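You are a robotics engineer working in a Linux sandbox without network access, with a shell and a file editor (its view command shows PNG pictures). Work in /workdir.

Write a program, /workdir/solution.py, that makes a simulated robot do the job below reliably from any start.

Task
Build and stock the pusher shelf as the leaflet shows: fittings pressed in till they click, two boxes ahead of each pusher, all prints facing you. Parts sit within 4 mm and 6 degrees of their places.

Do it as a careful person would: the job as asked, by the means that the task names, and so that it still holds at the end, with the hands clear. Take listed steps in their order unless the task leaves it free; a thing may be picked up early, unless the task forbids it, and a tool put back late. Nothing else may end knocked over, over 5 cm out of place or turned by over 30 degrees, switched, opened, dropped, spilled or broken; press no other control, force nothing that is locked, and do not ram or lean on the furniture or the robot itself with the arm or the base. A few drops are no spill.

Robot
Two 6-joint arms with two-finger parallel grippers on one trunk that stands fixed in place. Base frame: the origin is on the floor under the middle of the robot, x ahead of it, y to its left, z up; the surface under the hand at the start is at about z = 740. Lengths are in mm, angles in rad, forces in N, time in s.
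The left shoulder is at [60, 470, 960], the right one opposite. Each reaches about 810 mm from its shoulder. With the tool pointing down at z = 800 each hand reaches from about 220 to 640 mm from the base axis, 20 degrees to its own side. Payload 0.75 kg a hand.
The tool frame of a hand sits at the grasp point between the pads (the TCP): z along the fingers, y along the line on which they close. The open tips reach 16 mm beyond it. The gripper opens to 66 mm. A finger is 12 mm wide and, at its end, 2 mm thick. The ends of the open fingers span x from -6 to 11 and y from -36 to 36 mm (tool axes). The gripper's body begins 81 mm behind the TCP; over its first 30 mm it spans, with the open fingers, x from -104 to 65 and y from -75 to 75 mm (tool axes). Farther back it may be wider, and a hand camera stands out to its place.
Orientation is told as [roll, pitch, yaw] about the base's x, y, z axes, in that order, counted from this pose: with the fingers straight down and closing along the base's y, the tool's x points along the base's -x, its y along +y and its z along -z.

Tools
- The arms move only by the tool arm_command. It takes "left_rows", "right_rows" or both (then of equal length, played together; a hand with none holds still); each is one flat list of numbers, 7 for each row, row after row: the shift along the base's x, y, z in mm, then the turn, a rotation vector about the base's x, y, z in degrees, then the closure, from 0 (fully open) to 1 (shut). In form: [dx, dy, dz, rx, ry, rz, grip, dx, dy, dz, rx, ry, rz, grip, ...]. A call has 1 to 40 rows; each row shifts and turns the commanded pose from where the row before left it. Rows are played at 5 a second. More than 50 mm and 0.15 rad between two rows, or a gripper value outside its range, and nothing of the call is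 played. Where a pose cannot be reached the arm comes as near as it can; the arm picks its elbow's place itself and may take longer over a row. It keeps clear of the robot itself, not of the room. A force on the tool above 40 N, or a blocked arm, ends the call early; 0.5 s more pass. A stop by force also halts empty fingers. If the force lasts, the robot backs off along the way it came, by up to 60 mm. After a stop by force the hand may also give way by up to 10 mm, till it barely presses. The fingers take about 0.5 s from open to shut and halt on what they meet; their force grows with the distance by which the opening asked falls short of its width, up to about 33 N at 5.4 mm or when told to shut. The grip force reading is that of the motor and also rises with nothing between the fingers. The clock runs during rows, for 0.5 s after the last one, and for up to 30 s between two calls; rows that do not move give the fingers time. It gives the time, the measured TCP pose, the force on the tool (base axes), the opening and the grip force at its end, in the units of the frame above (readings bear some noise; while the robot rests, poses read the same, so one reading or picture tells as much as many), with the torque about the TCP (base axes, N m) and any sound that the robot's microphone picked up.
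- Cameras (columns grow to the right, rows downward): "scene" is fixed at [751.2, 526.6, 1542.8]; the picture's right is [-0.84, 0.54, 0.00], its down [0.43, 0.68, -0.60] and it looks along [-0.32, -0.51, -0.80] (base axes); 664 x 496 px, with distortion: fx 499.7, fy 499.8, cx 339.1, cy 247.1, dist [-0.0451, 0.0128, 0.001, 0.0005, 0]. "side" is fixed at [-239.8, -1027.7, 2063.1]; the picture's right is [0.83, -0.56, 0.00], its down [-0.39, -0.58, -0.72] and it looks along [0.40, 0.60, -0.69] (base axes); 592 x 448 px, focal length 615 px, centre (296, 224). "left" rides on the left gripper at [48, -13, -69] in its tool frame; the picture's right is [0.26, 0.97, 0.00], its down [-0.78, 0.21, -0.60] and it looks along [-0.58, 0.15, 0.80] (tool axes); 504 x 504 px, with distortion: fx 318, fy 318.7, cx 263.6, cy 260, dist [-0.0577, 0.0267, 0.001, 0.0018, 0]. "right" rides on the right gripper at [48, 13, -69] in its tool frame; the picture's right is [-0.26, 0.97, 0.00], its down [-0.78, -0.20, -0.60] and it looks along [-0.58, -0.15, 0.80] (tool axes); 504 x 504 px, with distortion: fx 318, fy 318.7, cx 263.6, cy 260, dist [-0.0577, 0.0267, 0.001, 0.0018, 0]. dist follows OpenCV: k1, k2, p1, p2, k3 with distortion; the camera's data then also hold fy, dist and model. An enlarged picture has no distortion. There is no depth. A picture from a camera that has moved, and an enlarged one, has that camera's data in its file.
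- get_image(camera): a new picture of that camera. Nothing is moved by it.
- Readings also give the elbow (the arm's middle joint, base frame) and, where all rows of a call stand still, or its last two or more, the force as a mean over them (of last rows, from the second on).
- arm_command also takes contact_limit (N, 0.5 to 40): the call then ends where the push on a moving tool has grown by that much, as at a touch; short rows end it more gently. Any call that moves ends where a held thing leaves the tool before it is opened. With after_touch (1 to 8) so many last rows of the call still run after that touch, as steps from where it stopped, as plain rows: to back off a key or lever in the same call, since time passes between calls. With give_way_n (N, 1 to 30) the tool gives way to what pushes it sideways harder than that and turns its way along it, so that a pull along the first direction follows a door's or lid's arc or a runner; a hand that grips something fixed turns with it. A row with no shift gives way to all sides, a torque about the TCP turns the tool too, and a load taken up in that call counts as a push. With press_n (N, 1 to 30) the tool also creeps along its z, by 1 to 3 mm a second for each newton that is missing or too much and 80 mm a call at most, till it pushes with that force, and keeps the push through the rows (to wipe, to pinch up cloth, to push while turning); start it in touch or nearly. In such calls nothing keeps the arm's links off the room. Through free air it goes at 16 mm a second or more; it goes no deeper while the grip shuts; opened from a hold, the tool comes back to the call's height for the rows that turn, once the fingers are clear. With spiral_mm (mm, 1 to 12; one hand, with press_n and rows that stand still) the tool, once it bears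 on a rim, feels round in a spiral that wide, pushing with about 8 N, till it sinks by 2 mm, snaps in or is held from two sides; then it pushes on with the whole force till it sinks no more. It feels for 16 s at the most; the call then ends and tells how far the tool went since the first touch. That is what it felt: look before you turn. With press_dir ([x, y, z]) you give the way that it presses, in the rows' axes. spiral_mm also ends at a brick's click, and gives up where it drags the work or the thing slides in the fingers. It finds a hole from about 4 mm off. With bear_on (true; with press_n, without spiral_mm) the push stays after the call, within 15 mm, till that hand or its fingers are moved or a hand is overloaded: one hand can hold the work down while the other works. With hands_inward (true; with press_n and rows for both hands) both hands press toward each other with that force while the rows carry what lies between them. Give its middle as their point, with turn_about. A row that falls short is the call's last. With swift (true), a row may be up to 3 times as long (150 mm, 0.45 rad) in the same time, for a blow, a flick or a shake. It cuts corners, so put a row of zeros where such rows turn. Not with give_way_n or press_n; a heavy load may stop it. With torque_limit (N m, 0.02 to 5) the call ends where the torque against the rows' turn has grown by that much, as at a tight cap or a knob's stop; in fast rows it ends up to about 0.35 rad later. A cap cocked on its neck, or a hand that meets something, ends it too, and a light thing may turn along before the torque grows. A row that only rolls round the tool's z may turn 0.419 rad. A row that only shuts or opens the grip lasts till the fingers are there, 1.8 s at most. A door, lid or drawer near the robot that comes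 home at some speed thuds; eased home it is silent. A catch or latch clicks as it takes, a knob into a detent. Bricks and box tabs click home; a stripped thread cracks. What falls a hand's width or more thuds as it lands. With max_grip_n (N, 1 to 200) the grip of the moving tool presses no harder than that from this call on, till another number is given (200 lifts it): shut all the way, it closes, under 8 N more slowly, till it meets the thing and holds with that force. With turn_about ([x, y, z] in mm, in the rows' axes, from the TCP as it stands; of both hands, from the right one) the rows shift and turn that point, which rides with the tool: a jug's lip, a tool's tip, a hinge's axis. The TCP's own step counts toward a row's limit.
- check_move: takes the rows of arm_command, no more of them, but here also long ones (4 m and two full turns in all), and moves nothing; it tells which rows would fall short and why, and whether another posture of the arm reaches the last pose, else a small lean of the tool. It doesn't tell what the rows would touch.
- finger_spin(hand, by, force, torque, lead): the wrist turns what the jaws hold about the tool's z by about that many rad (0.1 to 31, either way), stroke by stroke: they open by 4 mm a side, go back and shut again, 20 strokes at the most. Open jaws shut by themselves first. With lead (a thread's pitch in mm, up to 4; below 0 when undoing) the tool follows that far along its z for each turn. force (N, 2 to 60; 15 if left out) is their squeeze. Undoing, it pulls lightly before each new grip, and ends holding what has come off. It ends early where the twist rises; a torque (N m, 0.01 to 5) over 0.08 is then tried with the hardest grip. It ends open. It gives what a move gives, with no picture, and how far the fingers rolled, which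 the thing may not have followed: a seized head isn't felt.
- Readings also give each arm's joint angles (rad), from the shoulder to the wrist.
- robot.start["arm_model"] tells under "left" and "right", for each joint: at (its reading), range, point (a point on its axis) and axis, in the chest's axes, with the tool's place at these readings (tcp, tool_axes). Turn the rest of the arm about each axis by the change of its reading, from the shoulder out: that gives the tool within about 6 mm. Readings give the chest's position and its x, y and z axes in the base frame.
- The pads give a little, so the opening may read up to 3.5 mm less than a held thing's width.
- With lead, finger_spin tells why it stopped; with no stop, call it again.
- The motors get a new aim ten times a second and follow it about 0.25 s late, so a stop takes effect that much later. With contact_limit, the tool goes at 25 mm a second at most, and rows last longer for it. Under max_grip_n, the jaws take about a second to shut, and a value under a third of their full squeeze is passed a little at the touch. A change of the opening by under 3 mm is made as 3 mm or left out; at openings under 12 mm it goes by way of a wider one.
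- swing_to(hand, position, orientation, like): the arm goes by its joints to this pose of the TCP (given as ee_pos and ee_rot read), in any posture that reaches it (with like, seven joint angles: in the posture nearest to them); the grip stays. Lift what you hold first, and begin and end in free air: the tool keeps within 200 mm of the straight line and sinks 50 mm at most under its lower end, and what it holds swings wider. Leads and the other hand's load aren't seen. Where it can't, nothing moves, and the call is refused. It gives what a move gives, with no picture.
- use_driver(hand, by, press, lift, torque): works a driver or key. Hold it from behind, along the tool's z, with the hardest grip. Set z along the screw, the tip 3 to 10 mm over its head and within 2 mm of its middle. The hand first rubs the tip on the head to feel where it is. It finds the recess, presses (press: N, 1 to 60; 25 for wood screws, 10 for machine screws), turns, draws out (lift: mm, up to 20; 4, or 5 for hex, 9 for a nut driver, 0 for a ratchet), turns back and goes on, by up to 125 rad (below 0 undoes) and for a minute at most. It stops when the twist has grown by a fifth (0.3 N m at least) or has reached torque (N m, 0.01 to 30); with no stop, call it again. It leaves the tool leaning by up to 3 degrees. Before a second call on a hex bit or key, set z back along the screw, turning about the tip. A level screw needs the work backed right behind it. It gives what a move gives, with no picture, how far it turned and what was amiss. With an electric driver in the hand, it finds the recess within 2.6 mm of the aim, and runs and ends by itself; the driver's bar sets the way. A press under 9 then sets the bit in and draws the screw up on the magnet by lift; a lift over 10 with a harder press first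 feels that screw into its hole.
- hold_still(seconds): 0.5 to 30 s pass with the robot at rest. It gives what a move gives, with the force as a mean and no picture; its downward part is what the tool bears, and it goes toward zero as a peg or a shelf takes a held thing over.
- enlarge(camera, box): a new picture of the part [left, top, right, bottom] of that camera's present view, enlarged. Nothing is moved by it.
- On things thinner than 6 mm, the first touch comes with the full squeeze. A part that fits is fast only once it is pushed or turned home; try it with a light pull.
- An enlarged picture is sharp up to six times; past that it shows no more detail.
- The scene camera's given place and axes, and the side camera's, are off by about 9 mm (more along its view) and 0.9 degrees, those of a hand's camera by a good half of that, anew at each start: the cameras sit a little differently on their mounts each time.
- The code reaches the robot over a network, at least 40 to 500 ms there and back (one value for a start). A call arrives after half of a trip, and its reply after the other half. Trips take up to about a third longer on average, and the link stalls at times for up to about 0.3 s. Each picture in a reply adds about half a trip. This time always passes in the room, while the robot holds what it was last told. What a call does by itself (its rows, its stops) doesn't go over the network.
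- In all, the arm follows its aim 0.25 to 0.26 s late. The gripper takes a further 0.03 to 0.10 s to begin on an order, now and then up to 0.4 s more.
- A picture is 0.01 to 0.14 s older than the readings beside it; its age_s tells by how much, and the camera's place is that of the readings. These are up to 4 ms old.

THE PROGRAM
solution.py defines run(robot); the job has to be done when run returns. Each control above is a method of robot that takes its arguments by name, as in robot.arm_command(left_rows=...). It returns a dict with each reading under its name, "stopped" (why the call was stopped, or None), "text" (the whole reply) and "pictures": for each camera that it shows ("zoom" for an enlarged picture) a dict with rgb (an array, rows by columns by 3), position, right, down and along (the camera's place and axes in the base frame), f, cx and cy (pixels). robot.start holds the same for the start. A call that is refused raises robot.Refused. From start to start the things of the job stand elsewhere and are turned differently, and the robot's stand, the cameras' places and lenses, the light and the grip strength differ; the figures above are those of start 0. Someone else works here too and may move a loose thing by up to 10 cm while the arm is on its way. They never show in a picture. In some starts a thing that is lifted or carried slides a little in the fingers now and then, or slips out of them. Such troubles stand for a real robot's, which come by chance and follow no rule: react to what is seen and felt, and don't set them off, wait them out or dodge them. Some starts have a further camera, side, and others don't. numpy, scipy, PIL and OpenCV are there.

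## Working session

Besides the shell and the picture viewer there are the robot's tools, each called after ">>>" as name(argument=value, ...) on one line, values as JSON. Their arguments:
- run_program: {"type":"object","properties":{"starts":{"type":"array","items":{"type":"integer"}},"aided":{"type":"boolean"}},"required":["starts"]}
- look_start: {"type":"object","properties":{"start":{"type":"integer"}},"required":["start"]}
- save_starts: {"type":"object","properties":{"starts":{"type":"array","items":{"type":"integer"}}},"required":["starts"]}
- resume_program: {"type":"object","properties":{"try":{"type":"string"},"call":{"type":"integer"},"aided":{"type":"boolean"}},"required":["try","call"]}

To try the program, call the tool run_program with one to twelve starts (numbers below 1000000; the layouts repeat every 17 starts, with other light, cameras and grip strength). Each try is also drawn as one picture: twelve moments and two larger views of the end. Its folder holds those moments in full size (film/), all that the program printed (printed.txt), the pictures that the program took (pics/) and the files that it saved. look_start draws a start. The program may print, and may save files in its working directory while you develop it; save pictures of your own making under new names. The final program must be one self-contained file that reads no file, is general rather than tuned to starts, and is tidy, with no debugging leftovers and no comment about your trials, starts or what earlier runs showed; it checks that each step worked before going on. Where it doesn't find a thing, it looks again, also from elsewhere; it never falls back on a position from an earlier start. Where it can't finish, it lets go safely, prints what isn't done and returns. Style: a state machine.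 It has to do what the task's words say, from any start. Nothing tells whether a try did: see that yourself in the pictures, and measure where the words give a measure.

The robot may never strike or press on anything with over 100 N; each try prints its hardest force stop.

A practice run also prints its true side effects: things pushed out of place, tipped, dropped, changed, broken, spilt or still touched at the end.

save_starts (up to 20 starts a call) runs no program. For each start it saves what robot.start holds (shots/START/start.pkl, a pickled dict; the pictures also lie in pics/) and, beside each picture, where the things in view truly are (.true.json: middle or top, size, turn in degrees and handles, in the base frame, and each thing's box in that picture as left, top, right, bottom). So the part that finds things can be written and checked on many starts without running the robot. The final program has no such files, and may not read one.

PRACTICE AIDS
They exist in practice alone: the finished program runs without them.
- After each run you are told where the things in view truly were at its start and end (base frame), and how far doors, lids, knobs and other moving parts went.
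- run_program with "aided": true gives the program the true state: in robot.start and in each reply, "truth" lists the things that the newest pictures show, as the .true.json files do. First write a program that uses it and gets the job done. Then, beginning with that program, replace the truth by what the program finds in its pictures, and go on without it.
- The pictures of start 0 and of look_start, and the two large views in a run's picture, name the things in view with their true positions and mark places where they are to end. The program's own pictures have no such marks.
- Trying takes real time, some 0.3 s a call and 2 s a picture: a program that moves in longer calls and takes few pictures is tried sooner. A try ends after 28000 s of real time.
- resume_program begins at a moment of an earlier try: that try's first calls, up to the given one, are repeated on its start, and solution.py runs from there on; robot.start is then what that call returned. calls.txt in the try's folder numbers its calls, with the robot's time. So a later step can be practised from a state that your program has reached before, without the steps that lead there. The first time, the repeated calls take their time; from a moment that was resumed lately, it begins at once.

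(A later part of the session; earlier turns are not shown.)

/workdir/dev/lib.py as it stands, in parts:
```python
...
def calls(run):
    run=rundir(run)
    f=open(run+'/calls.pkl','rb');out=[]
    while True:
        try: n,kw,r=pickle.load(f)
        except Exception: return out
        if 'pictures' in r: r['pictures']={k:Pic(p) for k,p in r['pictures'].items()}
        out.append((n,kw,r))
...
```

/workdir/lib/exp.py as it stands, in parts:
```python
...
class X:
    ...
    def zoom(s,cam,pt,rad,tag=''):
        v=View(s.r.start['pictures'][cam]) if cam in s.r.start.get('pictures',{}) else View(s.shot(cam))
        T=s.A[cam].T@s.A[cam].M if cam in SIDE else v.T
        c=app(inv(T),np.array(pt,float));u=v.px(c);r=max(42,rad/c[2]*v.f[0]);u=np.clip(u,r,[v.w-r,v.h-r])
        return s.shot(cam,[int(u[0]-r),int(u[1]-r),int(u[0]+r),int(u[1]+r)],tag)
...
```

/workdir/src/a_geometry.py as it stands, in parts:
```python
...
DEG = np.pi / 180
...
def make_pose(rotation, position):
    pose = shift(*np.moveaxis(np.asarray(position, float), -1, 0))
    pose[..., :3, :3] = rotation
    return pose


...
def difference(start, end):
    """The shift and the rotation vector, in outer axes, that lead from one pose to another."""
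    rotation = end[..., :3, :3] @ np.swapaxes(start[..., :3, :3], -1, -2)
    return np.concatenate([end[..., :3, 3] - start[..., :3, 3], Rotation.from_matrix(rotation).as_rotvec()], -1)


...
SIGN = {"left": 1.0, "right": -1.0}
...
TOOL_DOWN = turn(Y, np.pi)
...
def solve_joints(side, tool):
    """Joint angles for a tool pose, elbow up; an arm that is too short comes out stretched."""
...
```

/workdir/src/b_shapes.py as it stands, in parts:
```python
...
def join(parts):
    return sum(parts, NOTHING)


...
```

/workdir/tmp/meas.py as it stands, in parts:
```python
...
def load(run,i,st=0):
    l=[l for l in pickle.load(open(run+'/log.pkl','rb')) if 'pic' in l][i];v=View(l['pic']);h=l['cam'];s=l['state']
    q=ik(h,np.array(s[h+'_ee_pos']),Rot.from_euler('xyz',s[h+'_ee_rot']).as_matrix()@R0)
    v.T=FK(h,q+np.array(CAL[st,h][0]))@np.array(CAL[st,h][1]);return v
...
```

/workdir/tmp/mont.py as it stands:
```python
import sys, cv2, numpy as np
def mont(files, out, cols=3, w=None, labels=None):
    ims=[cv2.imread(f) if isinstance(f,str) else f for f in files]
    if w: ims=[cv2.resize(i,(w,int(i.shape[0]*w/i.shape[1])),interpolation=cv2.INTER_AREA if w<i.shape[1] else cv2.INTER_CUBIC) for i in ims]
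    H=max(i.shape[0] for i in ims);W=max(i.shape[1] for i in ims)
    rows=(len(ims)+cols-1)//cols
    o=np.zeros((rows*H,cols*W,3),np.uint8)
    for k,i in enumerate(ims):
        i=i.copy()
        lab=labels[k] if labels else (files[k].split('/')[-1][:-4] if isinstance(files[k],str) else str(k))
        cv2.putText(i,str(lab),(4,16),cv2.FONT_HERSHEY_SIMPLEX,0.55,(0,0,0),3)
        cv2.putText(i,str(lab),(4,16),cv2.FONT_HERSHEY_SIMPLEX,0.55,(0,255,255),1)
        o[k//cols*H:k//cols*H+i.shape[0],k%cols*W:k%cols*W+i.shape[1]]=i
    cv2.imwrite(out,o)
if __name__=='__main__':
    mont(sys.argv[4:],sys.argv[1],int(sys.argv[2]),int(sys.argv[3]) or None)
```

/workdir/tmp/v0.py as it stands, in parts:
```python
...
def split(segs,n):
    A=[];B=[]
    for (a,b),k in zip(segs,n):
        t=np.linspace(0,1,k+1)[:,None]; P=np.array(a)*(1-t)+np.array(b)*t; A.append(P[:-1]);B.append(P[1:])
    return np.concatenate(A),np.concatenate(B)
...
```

```bash
cd /workdir; python3 dev/brief.py 042_start2 1150 2500 1 | cut -c1-600 | head -60; cat runs/042_start2/printed.txt | tail -30
```

```text
 S[2.9 -37.2 53 0.2 2.2 0] h7 S[2.3 -38.7 45.3 0.1 -2.1 0] h0 S[-1.6 -39.4 46.2 -0.1 1.3 0.1] h5 S[1.5 -39.3 44.4 -0.3 -1.3 0.1] h4 S[-0.3 -38.4 45.9 0.2 0.8 0.1]
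 1182:stock h7 S[-0.4 4.9 44.2 0.2 0 0.1] h3 S[-0.3 2.2 45 -0.2 0.1 -0.1]
 1200:press_home h1 P12@103.9 P14@102.4
[1210 t=1950] reach orange first orange box score 35 [(right, 28, 0)] h1 h1
 1219:pick 1220 take width 26.5 tip [302.9 -253.7 805.4]
 1221:insert !!insert the right arm has no free way
 1222:recover
 1223:insert !!insert the left arm has no free way
 1224:recover
 1225:insert S[2.1 -32.5 48.1 2.6 -0.8 0.3] h6 S[1 -29.7 45 -0.1 -0.1 0]
 1238:stock h4 S[-1.5 2.7 46.1 -2.1 1.1 -0.4] h4 S[0.9 3.3 45.6 0.2 -0.4 0.1]
[1255 t=2020] reach orange None score 31 [(left, 28, 0)] h2 h1
 1265:pick 1266 take width 26.2 tip [423.9 305.9 804.9]
 1267:set_down h0 h1
[1276 t=2055] reach orange second orange box score 35 [(right, 28, 0)] h1 h3
 1288:pick 1289 take width 26.5 tip [286.2 30.6 803.6]
 1290:insert !!insert the right arm has no free way
 1290:recover
 1291:insert !!insert the right arm has no free way
 1291:recover
 1292:insert !!insert the right arm has no free way
 1292:recover
 1293:set_down h2 h1
[1303 t=2098] reach orange second orange box score 35 [(right, 28, 0)] h1 h3
 1314:pick 1315 take width 26.5 tip [295.5 17.7 804.9]
 1316:insert !!insert the right arm has no free way
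 1316:recover
 1316:insert !!insert the right arm has no free way
 1316:recover
 1316:insert !!insert the right arm has no free way
 1316:recover
 1316:set_down h2 h1
[1326 t=2130] reach orange second orange box score 35 [(right, 28, 0)] h0 h3
 1337:pick 1338 take width 26.2 tip [287.6 -3 803.4]
 1339:insert S[3.5 -45 53.3 -3.1 -4.7 0.2] h7 S[-2.4 -38.4 45.1 0.3 0.3 -0.4] h4 S[0.7 -39.3 45.7 0.2 -0.4 -0.1]
 1359:stock h1 S[-1.7 3.7 46.1 -0.4 0.6 0.7] h4 S[-1.1 2.7 45.5 -0.4 -0.1 -0.3]
 1372:press_home h2 P6@103.5 P13@102.8 !!choose there is no way to go on with the price strip
 1383:recover
 1384:search
[1415 t=2277] reach strip price strip score 6 [(left, 3, 23), (right, 3, 45)] h0 h1
 1424:pick 1425 take width 1.8 tip [343 -51.5 773.3]
 1426:hand_over h0 h0 1434 take width 1.8 tip [384.8 -80.5 932.9]
 1436:insert S[9.6 -0.1 60.3 15.5 -0.4 -1.1] h7 S[2.1 -0.9 14.3 14.6 0.7 0.2] h7 S[1.5 3.8 11 17.6 -2.7 -1.3] h7 S[-1.3 -2.3 14.5 11.1 0.3 0.7] h6 S[-1.7 -1.7 13.9 11.5 0.5 0.4] P18@33.3 P26@32.6 S[-1.9 -2 6.1 12.5 1.3 1.9] h2 S[-1.1 -1.4 13.7 13.2 -0.3 -0.2] h7 S[0.8 -0.2 13.2 16.7 -0.5 -0.3] h4 S[-1 -3.5 18.8 7.8 -0.4 1.4] h7 S[2.2 2 10.8 12 -0.3 -0.5] P23@35.0 P30@34.7 S[-1.4 3.7 13.2 14.8 0.1 -0.1] h7 S[0.6 2.2 14.1 13 0.2 -0.2] h7 S[0.8 1.1 12.8 11.9 0.3 -0.4] h7 S[0.5 -1.8 12.4 13.5 -0.2 0.3] h7 S[0.4 -0.4 13.1 12.9 0 0] P14@26.8 P20@25.2 S[-0.3 1.1 0.1 13.2 -2.4 0.1] h7 S[-7.5 -0.9 15.3
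 1639:recover !!recover there is no place to put the strip down
 1640:recover !!recover there is no place to put the strip down
 1641:recover !!recover there is no place to put the strip down
 1642:recover !!recover there is no place to put the strip down
 1642:report
END 1642 2583.3
Trouble: the right arm has no free way
Trouble: the right arm has no free way
Trouble: the right arm has no free way
Trouble: the right arm has no free way
The divider 1 is in.
The divider 3 is in.
The divider 2 is in.
The fence is in.
Trouble: the first teal box does not go down
The first teal box is in.
The second teal box is in.
The first purple box is in.
The second purple box is in.
Trouble: the right arm has no free way
Trouble: the left arm has no free way
The first orange box is in.
Trouble: the right arm has no free way
Trouble: the right arm has no free way
Trouble: the right arm has no free way
Trouble: the right arm has no free way
Trouble: the right arm has no free way
Trouble: the right arm has no free way
The second orange box is in.
Trouble: there is no way to go on with the price strip
Trouble: the deck is not where it was
Trouble: there is no place to put the strip down
Trouble: there is no place to put the strip down
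Trouble: there is no place to put the strip down
Trouble: there is no place to put the strip down
Not done: price strip, flag
```

View /workdir/runs/042_start2/film.png

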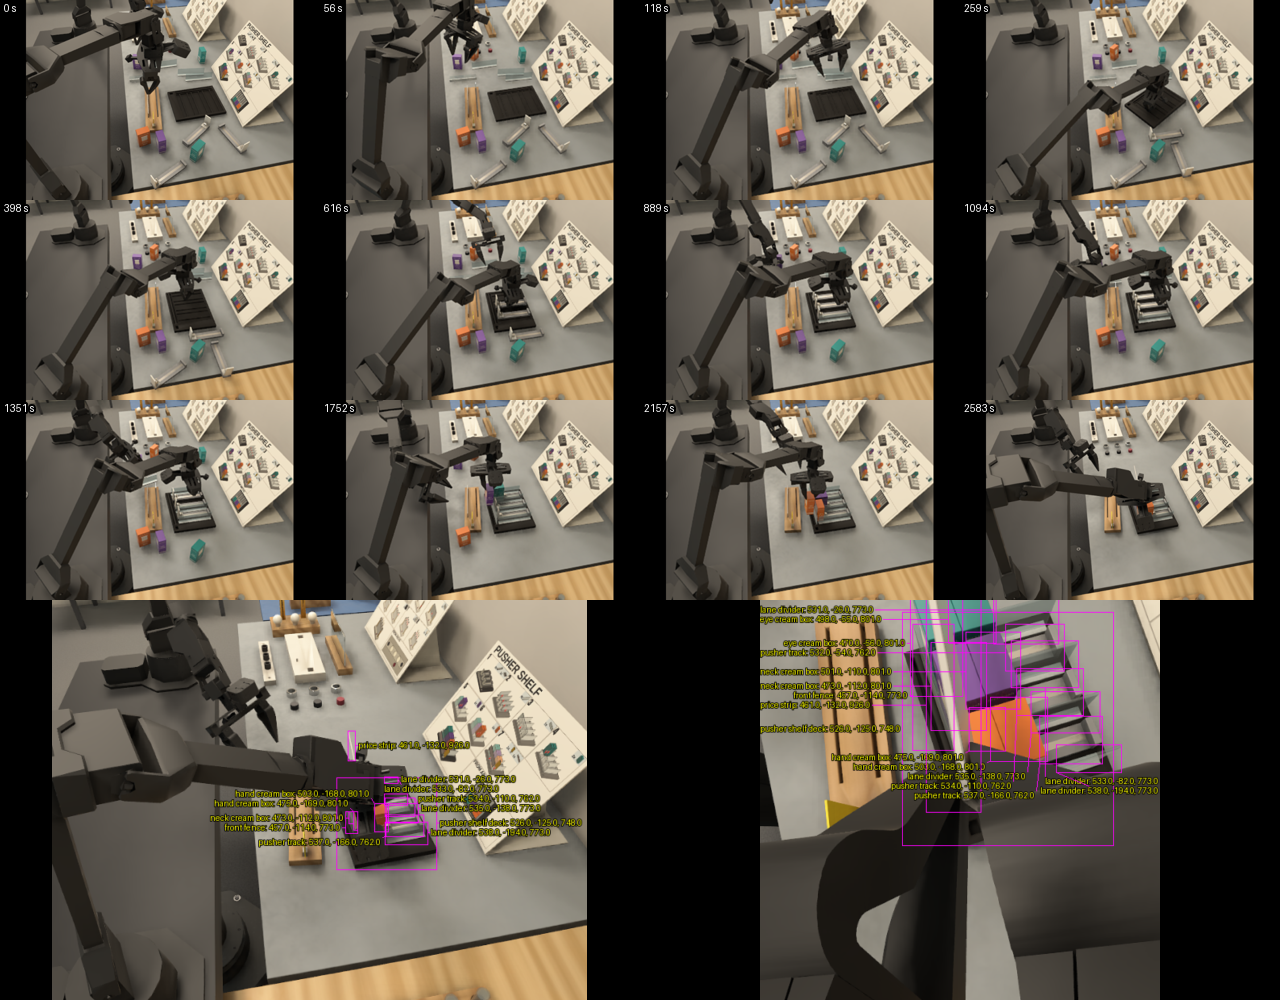

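```bash
cd /workdir; python3 - <<'E'
import json,glob
f=sorted(glob.glob('shots/2/pics/*.true.json'))
for g in f[:4]:
    d=json.load(open(g));print(g,list(d.keys()))
    for t in d['things']:
        if any(k in t['name'] for k in('strip','flag','stand','fence','deck')): print('  ',t)
    for k in d:
        if k!='things': print(k,str(d[k])[:600])
E
ls tmp/*.png | head -50; ls runs/004_start0/pics | head -80
```

```text
shots/2/pics/000_left.true.json ['time_s', 'things']
   {'name': 'pusher shelf deck', 'centre': [564.0, -88.0, 748.0], 'size': [228.0, 177.0, 16.0], 'yaw': -179.0, 'tilt': 0, 'foot_top_z': [740.0, 756.0], 'box': [-3, 247, 113, 346]}
   {'name': 'price strip', 'centre': [347.0, -53.0, 764.0], 'size': [180.0, 3.0, 36.0], 'yaw': -96.0, 'tilt': 0, 'foot_top_z': [746.0, 782.0], 'box': [-2, 49, 149, 116]}
   {'name': 'front fence', 'centre': [387.0, -57.0, 771.0], 'size': [180.0, 4.0, 55.0], 'yaw': -96.0, 'tilt': 0, 'foot_top_z': [744.0, 799.0], 'box': [-3, 99, 142, 162]}
time_s 0.0
shots/2/pics/000_right.true.json ['time_s', 'things']
   {'name': 'pusher shelf deck', 'centre': [564.0, -88.0, 748.0], 'size': [228.0, 177.0, 16.0], 'yaw': -179.0, 'tilt': 0, 'foot_top_z': [740.0, 756.0], 'box': [351, 128, 521, 317]}
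   {'name': 'price strip', 'centre': [347.0, -53.0, 764.0], 'size': [180.0, 3.0, 36.0], 'yaw': -96.0, 'tilt': 0, 'foot_top_z': [746.0, 782.0], 'box': [373, 23, 533, 63]}
   {'name': 'front fence', 'centre': [387.0, -57.0, 771.0], 'size': [180.0, 4.0, 55.0], 'yaw': -96.0, 'tilt': 0, 'foot_top_z': [744.0, 799.0], 'box': [373, 70, 532, 115]}
time_s 0.0
shots/2/pics/000_scene.true.json ['time_s', 'things']
   {'name': 'pusher shelf deck', 'centre': [564.0, -88.0, 748.0], 'size': [228.0, 177.0, 16.0], 'yaw': -179.0, 'tilt': 0, 'foot_top_z': [740.0, 756.0], 'box': [351, 212, 497, 303]}
   {'name': 'price strip', 'centre': [347.0, -53.0, 764.0], 'size': [180.0, 3.0, 36.0], 'yaw': -96.0, 'tilt': 0, 'foot_top_z': [746.0, 782.0], 'box': [300, 235, 306, 292]}
   {'name': 'front fence', 'centre': [387.0, -57.0, 771.0], 'size': [180.0, 4.0, 55.0], 'yaw': -96.0, 'tilt': 0, 'foot_top_z': [744.0, 799.0], 'box': [321, 219, 328, 289]}
time_s 0.0
shots/2/pics/000_side.true.json ['time_s', 'things']
   {'name': 'pusher shelf deck', 'centre': [564.0, -88.0, 748.0], 'size': [228.0, 177.0, 16.0], 'yaw': -179.0, 'tilt': 0, 'foot_top_z': [740.0, 756.0], 'box': [118, 198, 266, 311]}
   {'name': 'price strip', 'centre': [347.0, -53.0, 764.0], 'size': [180.0, 3.0, 36.0], 'yaw': -96.0, 'tilt': 0, 'foot_top_z': [746.0, 782.0], 'box': [271, 176, 316, 238]}
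   {'name': 'front fence', 'centre': [387.0, -57.0, 771.0], 'size': [180.0, 4.0, 55.0], 'yaw': -96.0, 'tilt': 0, 'foot_top_z': [744.0, 799.0], 'box': [254, 177, 298, 246]}
time_s 0.0
tmp/a.png
tmp/b.png
tmp/c.png
tmp/d.png
000_left.json
000_left.png
000_right.json
000_right.png
000_scene.json
000_scene.png
000_side.json
000_side.png
003_right.json
003_right.png
004_zoom.json
004_zoom.png
005_zoom.json
005_zoom.png
006_zoom.json
006_zoom.png
008_zoom.json
008_zoom.png
010_right.json
010_right.png
011_zoom.json
011_zoom.png
014_right.json
014_right.png
015_zoom.json
015_zoom.png
016_zoom.json
016_zoom.png
017_zoom.json
017_zoom.png
018_zoom.json
018_zoom.png
019_zoom.json
019_zoom.png
020_zoom.json
020_zoom.png
021_zoom.json
021_zoom.png
022_zoom.json
022_zoom.png
025_right.json
025_right.png
026_zoom.json
026_zoom.png
027_zoom.json
027_zoom.png
031_right.json
031_right.png
032_zoom.json
032_zoom.png
033_zoom.json
033_zoom.png
034_zoom.json
034_zoom.png
035_zoom.json
035_zoom.png
040_right.json
040_right.png
041_zoom.json
041_zoom.png
042_zoom.json
042_zoom.png
046_left.json
046_left.png
047_zoom.json
047_zoom.png
050_left.json
050_left.png
051_zoom.json
051_zoom.png
055_left.json
055_left.png
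056_zoom.json
056_zoom.png
061_left.json
061_left.png
063_zoom.json
063_zoom.png
068_left.json
068_left.png
```

```bash
cd /workdir; python3 - <<'E'
import cv2,glob,numpy as np
fs=sorted(glob.glob('runs/004_start0/pics/*zoom.png'))
ims=[]
for f in fs:
    im=cv2.resize(cv2.imread(f),(200,200),interpolation=cv2.INTER_AREA);cv2.putText(im,f.split('/')[-1][:3],(3,14),0,.5,(0,0,255),1);ims.append(im)
ims+=[ims[0]*0]*(-len(ims)%6)
cv2.imwrite('tmp/a.png',np.vstack([np.hstack(ims[i:i+6]) for i in range(0,len(ims),6)]))
E
```

```text
(no output)
```

View /workdir/tmp/a.png

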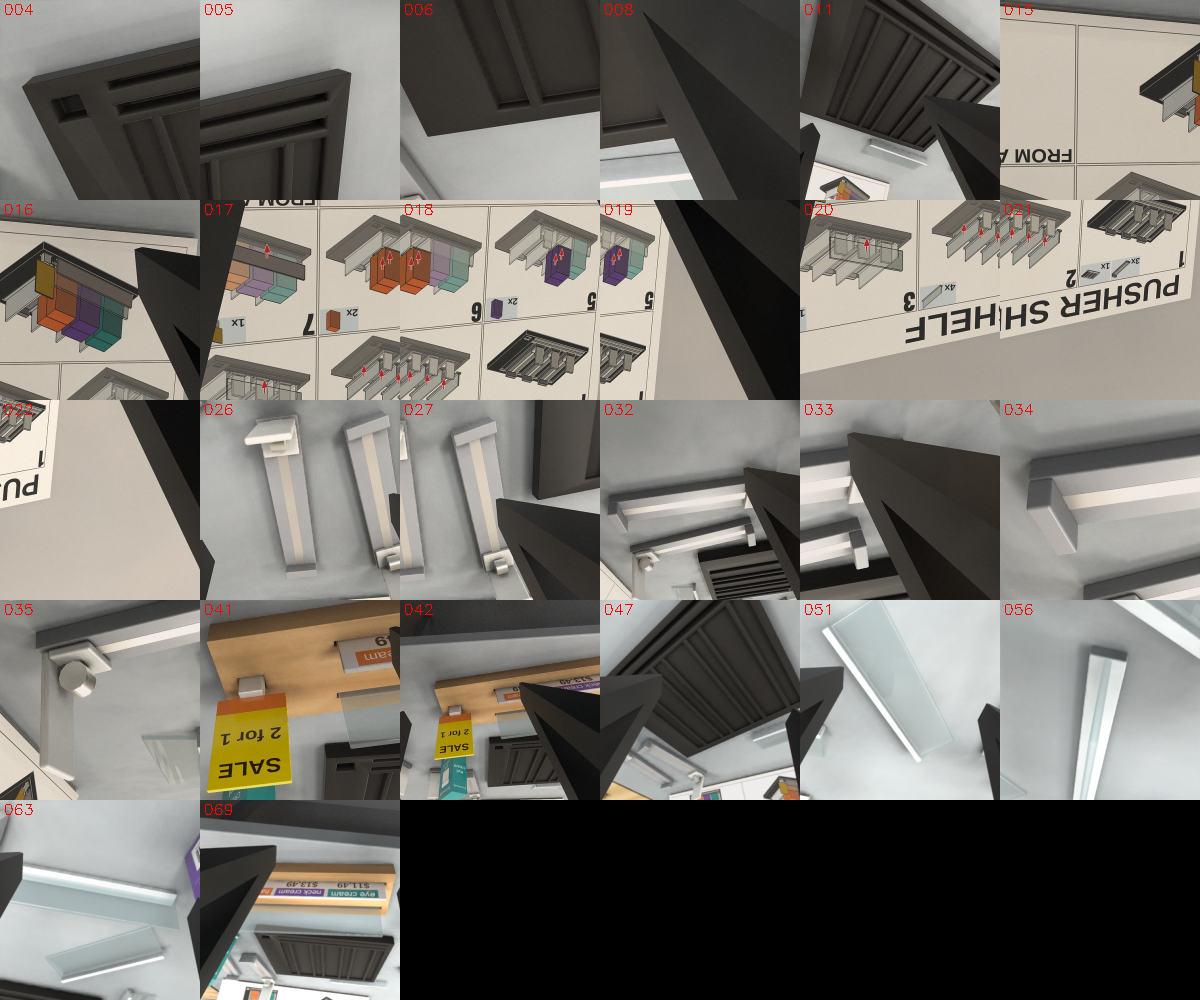

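```bash
cd /workdir; python3 - <<'E'
import cv2,glob,numpy as np
ims=[cv2.resize(cv2.imread(f'runs/004_start0/pics/{n}_zoom.png'),(520,520),interpolation=cv2.INTER_AREA)[::-1,::-1] for n in('017','016','004','041')]
ims[2]=(255*(ims[2]/255.)**0.5).astype(np.uint8)
cv2.imwrite('tmp/a.png',np.vstack([np.hstack(ims[:2]),np.hstack(ims[2:])]))
E
```

```text
(no output)
```

View /workdir/tmp/a.png

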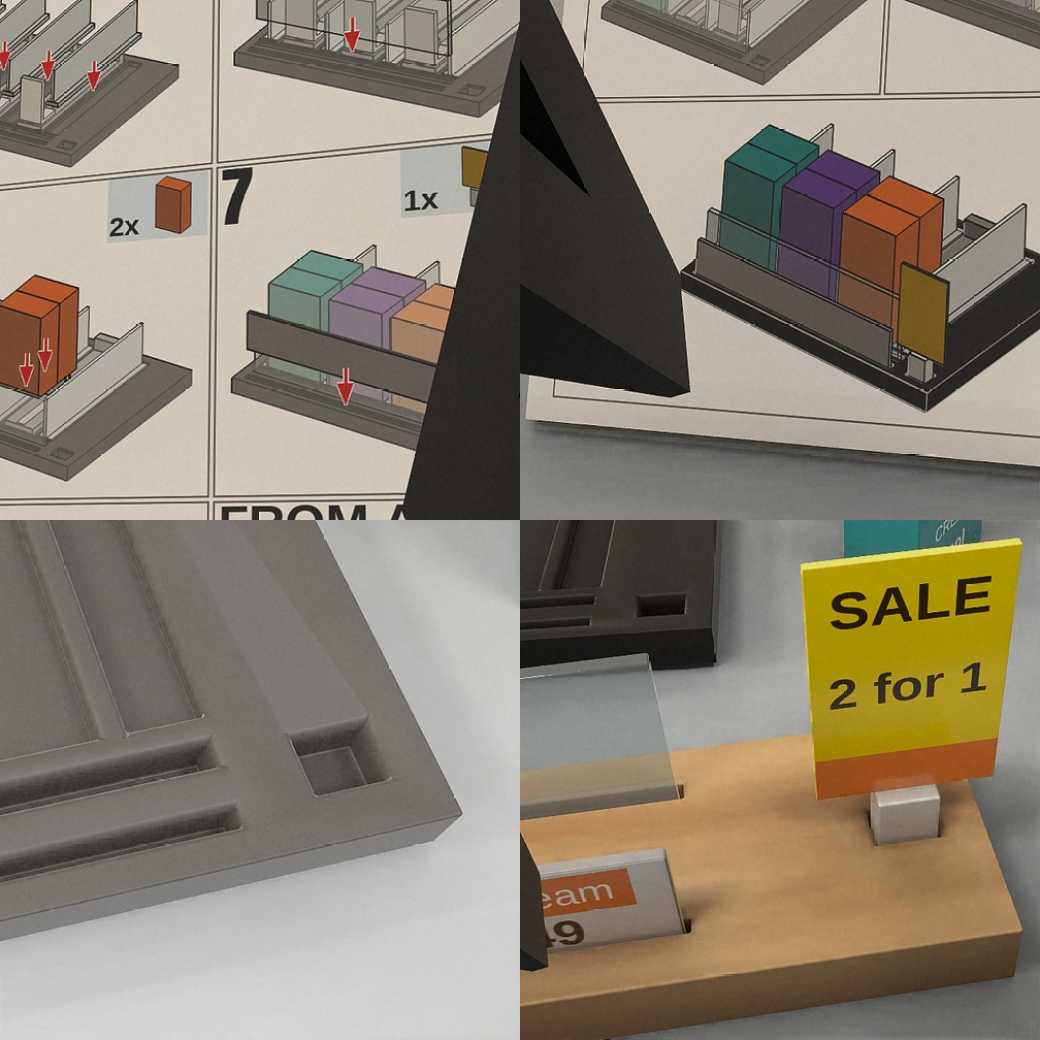

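```bash
cd /workdir; cat dev/moves.py; export OMP_NUM_THREADS=1 OPENBLAS_NUM_THREADS=1; python3 dev/moves.py 042_start2 133 141; python3 - <<'E'
exec(open('/workdir/dev/lib.py').read())
for run in('042_start2','042_start4','042_start0'):
    C=calls(run);k=0
    for i,(n,kw,r) in enumerate(C):
        if n=='arm_command':
            t=r['text']
            extra=[l for l in t.split('\n') if not l.startswith(('left_','right_','time','chest','Picture','picture'))]
            key=' | '.join(extra)
            if any(w in key for w in('short','reach','meet','near','limit')) and k<6: print(run,i,key[:400]);k+=1
    print(C[140][2]['text'][:300])
E
```

```text
exec(open('/workdir/dev/lib.py').read())
run,a,b=sys.argv[1],int(sys.argv[2]),int(sys.argv[3])
job,st=job_at(run,a)
arm=job.builder;op=Arm.play;oh=Arm.home_in;G=[None]
def play(s,path,stride):
    q=s.joints;op(s,path,stride)
    if a<=s.link.robot.n<=b:
        e=G[0] and difference(s.tool@shift(*G[0][1]),G[0][0]@shift(*G[0][1]))*[1,1,1,57,57,57]
        print(s.link.robot.n,'cmd',((path[-1]-q)*1e3).round().astype(int),'got',((s.joints-q)*1e3).round().astype(int),'' if e is None else e.round(1),'F',s.reading('contact_force').round().astype(int),'z %.1f'%(s.tool[2,3]-740))
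    if s.link.robot.n>b: print(s.joints);raise SystemExit
def hi(s,goal,point=TIP,*x,**k):
    G[0]=goal,point
    if a<=s.link.robot.n<=b: print('home',(difference(s.tool@shift(*point),goal@shift(*point))*[1,1,1,57,57,57]).round(1))
    r=oh(s,goal,point,*x,**k);G[0]=None;return r
Arm.play=play;Arm.home_in=hi
try: st()
except Trouble as e: print(e)
133 cmd [-32   0  -1   6   5  36] got [-4 -3  7 11 -5  3]  F [-1  0  5] z 29.7
135 cmd [   0 -148   27   -4  117   20] got [  -1 -110   29   -9  120   16]  F [ 0  0 -2] z 86.4
042_start2 138 right hand out of reach, approached as far as the arm can: row 16 (row 16: joint 2 at its end (1 is at the shoulder); short by 3.0 mm and 0.14 rad) | right joints allow a turn about the tool's z of: [2.793, -3.142]
042_start2 175 right hand out of reach, approached as far as the arm can: row 20 (row 20: the arm is stretched; short by 3.0 mm and 0.14 rad) | right joints allow a turn about the tool's z of: [4.189, -1.745]
042_start2 806 left hand out of reach, approached as far as the arm can: row 3 (row 3: the arm would meet the robot's body; short by 4.0 mm and 0.0 rad) | left joints allow a turn about the tool's z of: [1.92, -4.014]
042_start2 807 left hand out of reach, approached as far as the arm can: row 1 (row 1: the arm would meet the robot's body; short by 12.0 mm and 0.017 rad) | left joints allow a turn about the tool's z of: [1.92, -4.014]
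042_start2 808 left hand out of reach, approached as far as the arm can: row 1 (row 1: the arm would meet the robot's body; short by 6.0 mm and 0.0 rad) | left joints allow a turn about the tool's z of: [1.92, -4.014]
042_start2 809 left hand out of reach, approached as far as the arm can: row 1 (row 1: the arm would meet the robot's body; short by 6.0 mm and 0.0 rad) | left joints allow a turn about the tool's z of: [1.92, -4.014]
time: 271.6
left_ee_pos: [333.5, 402.0, 1059.6]
left_ee_rot: [0.042, 0.021, 0.026]
left_contact_force: [1.1, 0.2, 0.0]
left_mean force: [0.05, -0.06, -0.04]
left_torque: [0.01, -0.03, -0.01]
left_width: 65.8
left_finger_force: 0.0
left_joint angles: [0.267, -0.234, 0.0, 1.827, -0.033, 1.583, 0.293]

042_start4 554 right joints allow a turn about the tool's z of: [1.047, -5.061] | stops so far: 1, the hardest at 40 N | stopped in row 1 (right hand): the force on the tool passed its limit at 40 N (the readings are from after the stop); the commanded pose is now the measured one
042_start4 1288 right joints allow a turn about the tool's z of: [1.047, -5.061] | stops so far: 2, the hardest at 40 N | stopped in row 8 (right hand): the force on the tool passed its limit at 40 N (the readings are from after the stop); the commanded pose is now the measured one
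time: 269.4
left_ee_pos: [333.9, 401.5, 1060.8]
left_ee_rot: [0.045, 0.021, 0.028]
left_contact_force: [-0.4, -0.5, 0.8]
left_torque: [-0.03, 0.0, 0.01]
left_width: 66.0
left_finger_force: 0.1
left_joint angles: [0.271, -0.232, 0.0, 1.82, -0.037, 1.587, 0.298]
left_elbow: [49.1, 473.1, 1265.9]
right
042_start0 1371 right joints allow a turn about the tool's z of: [4.887, -1.222] | stops so far: 1, the hardest at 40 N | stopped in row 2 (right hand): the force on the tool passed its limit at 40 N (the readings are from after the stop); the commanded pose is now the measured one
042_start0 1417 right hand out of reach, approached as far as the arm can: row 24 (row 24: the arm is stretched; short by 10.0 mm and 0.087 rad) | right joints allow a turn about the tool's z of: [5.236, -0.698] | stops so far: 1, the hardest at 40 N
042_start0 1760 right hand out of reach, approached as far as the arm can: row 22 (row 22: joint 2 at its end (1 is at the shoulder); short by 5.0 mm and 0.052 rad) | right joints allow a turn about the tool's z of: [5.236, -0.698] | stops so far: 1, the hardest at 40 N
042_start0 3075 right hand out of reach, approached as far as the arm can: row 17 (row 17: the arm is stretched; short by 6.0 mm and 0.07 rad) | right joints allow a turn about the tool's z of: [3.142, -2.967] | stops so far: 1, the hardest at 40 N
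042_start0 3095 right hand out of reach, approached as far as the arm can: row 17 (row 17: the arm is stretched; short by 10.0 mm and 0.122 rad) | right joints allow a turn about the tool's z of: [3.316, -2.618] | stops so far: 1, the hardest at 40 N
taken
```

```bash
cd /workdir; cat > tmp/sag.py <<'E'
exec(open('/workdir/dev/lib.py').read())
def meas(r,side): return make_pose(Rotation.from_euler("xyz", r[side+"_ee_rot"]).as_matrix(), r[side+"_ee_pos"]) @ TOOL_DOWN
D={}
for run in('042_start2','042_start4','042_start0','041_start6'):
    C=calls(run)
    for side in SIGN:
        cmd=meas(C[0][2],side);out=[];seg=0
        for i,(n,kw,r) in enumerate(C):
            if n!='arm_command' or side+'_rows' not in kw: continue
            for row in np.array(kw[side+'_rows']).reshape(-1,7):
                cmd=make_pose(Rotation.from_rotvec(row[3:6]*DEG).as_matrix()@cmd[:3,:3],cmd[:3,3]+row[:3])
            m=meas(r,side)
            if 'out of reach' in r['text'] or r['stopped'] or 'spiral_mm' in kw: cmd=m;seg+=1;continue
            out.append((i,seg,*solve_joints(side,m),*(solve_joints(side,cmd)-solve_joints(side,m)),*difference(m,cmd),len(kw[side+'_rows'])//7))
        D[run,side]=np.array(out)
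pickle.dump(D,open('tmp/sag.pkl','wb'))
for k in [('042_start2','right'),('042_start4','left')]:
    o=D[k];print(k)
    for row in o[(o[:,-1]>8)][:32]: print(int(row[0]),int(row[1]),row[2:8].round(2),(row[8:14]*1e3).round().astype(int),row[14:17].round().astype(int),(row[17:20]*57).round(1))
E
export OMP_NUM_THREADS=1 OPENBLAS_NUM_THREADS=1; python3 tmp/sag.py
```

```text
('042_start2', 'right')
10 0 [ 0.6  0.3  1.4 -0.6  0.8  0.9] [  0  -3 -10 -11   5  11] [ 2 -1  7] [ 0.2 -0.8 -0.5]
32 0 [0.9 0.5 0.9 0.1 1.8 0.3] [ 4 -2 -1 -8 -4 -5] [0 1 1] [ 0.1 -0.6  0.5]
36 0 [ 0.5 -0.2  1.8  0.1  1.7  0.3] [ -9 -11   7  -7   7  -1] [-1 -5  1] [-0.4 -0.1 -0.4]
40 0 [ 0.2  0.3  1.2 -0.2  1.8 -1.4] [ -1 -38  23 -17 -35   3] [ 0 -4  9] [-0.5 -2.9  0.1]
44 0 [ 0.6  0.4  1.2 -0.1  1.6  1.6] [-4 -2 -7 13  1  1] [1 1 3] [ 0.9 -0.  -0.3]
46 0 [ 0.2 -0.3  1.9  0.   1.5  0.2] [  3  -9  14 -10  -9   2] [-2 -2 -2] [-0.5 -0.4  0.1]
56 0 [ 1.   0.3  1.6 -0.5  1.1  0.4] [  7   6 -15 -13   7  16] [1 4 3] [ 0.2 -0.8 -0.4]
58 0 [ 0.2  0.7  1.   0.5  1.5 -1.2] [  5 -11   0 -11 -16  -7] [3 2 5] [-0.2 -1.7  0.3]
60 0 [ 0.4  0.9  0.6  0.3  1.5 -2.4] [  3 -60 103   4 -88 -24] [1 2 6] [ 1.1 -2.6  0. ]
62 0 [ 0.7  0.8  0.7 -0.2  1.6 -1. ] [  8 -56  52 -20 -41  17] [-1  0 17] [ 1.  -2.7 -0.1]
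64 0 [ 0.3 -0.3  1.9 -0.   1.5  0.3] [ 0 -6  7 -4  1 11] [-2 -1  0] [-0.2  0.  -0.6]
66 0 [ 0.5  0.7  1.4 -0.   1.1 -0.2] [  1   6 -15 -21  -6   6] [ 6 -1  1] [-0.6 -1.2  0.3]
76 0 [ 0.2  0.8  1.2 -0.1  1.2  1.7] [ -8   2 -13  16   1 -16] [4 0 2] [ 0.9 -0.3  0.1]
88 0 [ 0.1  1.   0.7  0.1  1.3 -0.2] [  0   1 -22 -15   4   2] [ 4 -2  7] [-0.7 -1.1 -0. ]
101 0 [ 0.6  0.7  1.3 -0.3  1.4  2.1] [ -9  -3   8  14 -19  -7] [ 1 -1 -2] [ 1.1 -0.  -0.1]
112 0 [ 0.7  1.1  0.5  0.1  1.5 -0.9] [  9 -35  45 -15 -36  -2] [0 3 7] [ 0.3 -1.7  0.5]
127 0 [ 0.6  1.1  0.7  0.1  1.3 -1.6] [  5 -19  38 -23 -42 -35] [ 2 -1  0] [-0.2 -2.   2.3]
142 1 [ 0.8  0.6  1.  -0.2  1.5  0. ] [  1 -39  40  -9 -14   4] [-3 -5  9] [ 0.3 -0.9 -0.1]
146 1 [ 0.2  0.7  0.9  0.4  1.4 -1.7] [  2 -31  55 -14 -58 -21] [ 1 -2  0] [-0.6 -2.3 -0. ]
148 1 [ 0.3 -0.2  1.9 -0.1  1.5  0.2] [-14 -10  30   0 -14  -8] [-4 -5 -6] [-0.1  0.3 -0.3]
150 1 [ 0.7  1.   0.7 -0.   1.4  1.6] [-12 -28  55  22 -51  -8] [ 2 -2  0] [ 1.8 -0.3 -0.3]
231 2 [0.2 0.8 1.2 0.  1.3 1.7] [ -16  -46  109   14 -145   -8] [ 2 -6 -6] [ 1.3 -4.5 -1. ]
239 2 [ 0.6  1.   0.8 -0.1  1.4 -2.5] [ 15   8  47 -46 -57  28] [ -3  -2 -18] [-1.9 -1.6  0.3]
298 2 [ 0.2  0.1  2.2 -0.1  0.9 -0.2] [-42  66  18  38 -65 -46] [ -1  -7 -25] [ 1.5  1.5 -1.1]
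310 2 [ 0.7  1.1  0.7 -0.1  1.3  0.7] [-22  -8  77  45 -94 -18] [  2  -4 -18] [ 2.8  0.5 -0.7]
408 2 [ 0.5  0.7  1.4 -0.2  1.  -2.6] [ 11  -7  48 -77 -67  78] [ 2 -4 -6] [-1.4 -3.2 -0.8]
419 2 [ 0.8  1.1  0.6 -0.2  1.2 -2.3] [  9  19  25 -54 -38  57] [  1  -3 -16] [-1.3 -1.9 -1.4]
485 2 [ 0.3 -0.2  1.8 -0.   1.6  0.2] [-44 -28  94  42 -83 -32] [ -6  -6 -20] [ 2.7 -0.3 -0.7]
499 2 [ 1.   0.4  1.8 -0.   1.   2.6] [  17   14   63  -35 -132   50] [ -1   2 -21] [ 2.1 -2.8 -0.4]
510 2 [ 0.6  0.8  1.  -0.1  1.3 -2.6] [ 14   6  53 -48 -63  38] [ -2  -3 -18] [-1.9 -1.7 -0.3]
533 2 [ 0.6  0.8  1.1 -0.   1.1 -2.6] [ 15  21  33 -52 -59  46] [ -2  -2 -20] [-1.9 -1.7 -0.3]
682 2 [0.4 0.5 1.6 1.1 1.3 1.2] [ -11  -26  102   70  -76 -105] [ -3  -4 -11] [ 2.3 -1.9 -3.1]
('042_start4', 'left')
3 0 [ 0.2 -0.3  1.9  0.   1.5  0.2] [  3   1  14 -13 -13   3] [ 0  2 -4] [ 0.8 -0.1 -0. ]
5 0 [ 0.6  0.3  1.4 -0.6  0.8  0.9] [  6   5 -14 -24   2  25] [ 3 -2  4] [-0.1 -1.1  0.5]
16 0 [0.9 0.6 0.9 0.1 1.8 0.3] [  8   0  -2 -11  -4  -5] [-1 -2  0] [ 0.1 -0.7 -0.6]
20 0 [ 0.5 -0.2  1.8  0.1  1.7  0.3] [  8 -10  17 -13  -8  16] [-2  2 -2] [ 0.7 -0.4  0.5]
24 0 [ 0.2  0.3  1.2 -0.2  1.8 -1.4] [  4 -46  54 -20 -53   7] [-3  3  4] [ 0.7 -2.8 -0.4]
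28 0 [ 0.6  0.4  1.2 -0.1  1.6  1.6] [ -4  11 -21  12   6   1] [ 3 -2  1] [-0.7  0.2  0.4]
30 0 [ 0.2 -0.3  1.9  0.   1.5  0.2] [  8  -2  13 -12 -12   4] [-1  0 -3] [ 0.7 -0.2 -0.3]
47 0 [ 1.3  0.8  1.  -0.7  1.3  0.7] [ -2  14 -39 -15  16   6] [ 5 -3  6] [-0.6 -1.1  0.8]
49 0 [ 0.4  0.9  0.8  0.6  1.3 -1.1] [  8 -28  36  -6 -46 -19] [ 1 -4  5] [-0.4 -2.3  0.1]
51 0 [ 0.5  0.8  0.7  0.4  1.2 -2. ] [  7 -64  64   1 -73 -23] [ 1 -4 22] [-1.9 -3.9 -0. ]
55 0 [ 0.3 -0.2  1.8 -0.   1.6  0.3] [  4  -8  18 -11 -12  17] [-2  2 -3] [ 0.6 -0.3  0.7]
146 0 [ 0.7  0.5  1.9  2.   0.6 -2. ] [ 10   7  -1  30 -12 -34] [-1 -2 -3] [ 0.4 -0.7  0.2]
206 0 [ 0.9  0.7  1.3  0.5  0.4 -0.9] [ 12   1 -12 -71 -31  75] [ 3 -5  6] [-0.6 -1.8  1.2]
636 0 [ 0.3 -0.3  1.9 -0.1  1.5  0.2] [  9  -1  14 -15 -13  17] [ 0  1 -4] [ 0.8 -0.3  0.3]
638 0 [ 0.8  0.7  1.2  0.2  0.7 -0.7] [  8   1 -14 -34 -22  25] [ 4 -5  6] [-0.6 -2.   0.3]
682 0 [ 0.3 -0.3  1.9 -0.1  1.5  0.2] [  6   0  16 -19 -15  18] [ 0  2 -5] [ 1.  -0.3  0.6]
684 0 [ 0.7  0.4  1.6  0.4  0.6 -0.9] [  8   4 -13 -31 -26  27] [ 5 -5  4] [-0.4 -1.9  0.5]
743 0 [ 0.5  0.8  1.1 -0.1  1.3  0.4] [  0  20 -42 -14  19  14] [ 6 -1  2] [ 0.5 -0.6  0.7]
754 0 [ 1.1  0.7  1.2  0.   1.2 -0.6] [  6   3   1 -22 -16   7] [ 2 -2 -2] [-0.  -1.3 -0.4]
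765 0 [ 0.3 -0.3  1.9 -0.1  1.5  0.3] [  9  -6  16 -14 -13  17] [-1  1 -3] [ 0.7 -0.5  0.4]
782 0 [ 1.1  0.8  0.9 -0.2  0.8  0.1] [  5   5 -27 -35   1  22] [ 4 -4  9] [-0.7 -1.8  0.5]
810 0 [ 0.6  0.4  1.8 -0.1  1.   2.3] [-15 -12   2  28 -13 -23] [ 3 -1  4] [-1.9 -0.2  0.4]
821 0 [ 1.1  0.6  1.2 -0.3  0.9  1.9] [ -6   7 -30  18   5 -26] [ 4 -5  6] [-0.8 -0.  -0.7]
831 0 [ 0.2 -0.2  1.9  0.   1.6  0.2] [  5  -8  14 -13  -8   0] [-2  2 -2] [ 0.7 -0.3 -0.3]
835 0 [ 0.7  0.4  1.7  0.5  0.6 -1. ] [ 12   0  -7 -37 -32  30] [ 4 -4  4] [-0.1 -2.1  0.4]
869 0 [ 0.7  1.   0.7 -0.2  1.4 -2.3] [  0 -38  61   1 -70   1] [ 3 -3  5] [-1.8 -1.9 -0.8]
881 0 [1.  0.6 1.5 0.2 0.9 2.4] [ -7   6   3  37 -16 -36] [ 0 -2 -3] [-1.3  0.8 -0.4]
891 0 [ 0.3 -0.2  1.8 -0.   1.6  0.2] [  4  -1   5 -18  -2   2] [ 0  2 -1] [ 1.  -0.2 -0.2]
905 0 [ 1.   0.6  1.3 -0.2  0.7  0. ] [ 10   7 -25 -39  -1  39] [ 2 -7  7] [-0.8 -1.4  0.6]
951 0 [ 0.4  0.9  0.8 -0.1  1.1  2.1] [ -6  11 -36  22   7  -6] [ 6 -3  5] [-1.4 -0.5  0.3]
961 0 [ 0.4  0.9  1.2 -0.1  0.8  2.1] [ 12   7  -7  32   9 -26] [ -5 -10  -2] [-0.9  1.  -1.1]
965 0 [0.5 0.8 0.5 0.1 1.9 0.1] [ 11  -8   2 -18  -6  -9] [-1 -3  3] [ 0.5 -1.1 -0.8]
```

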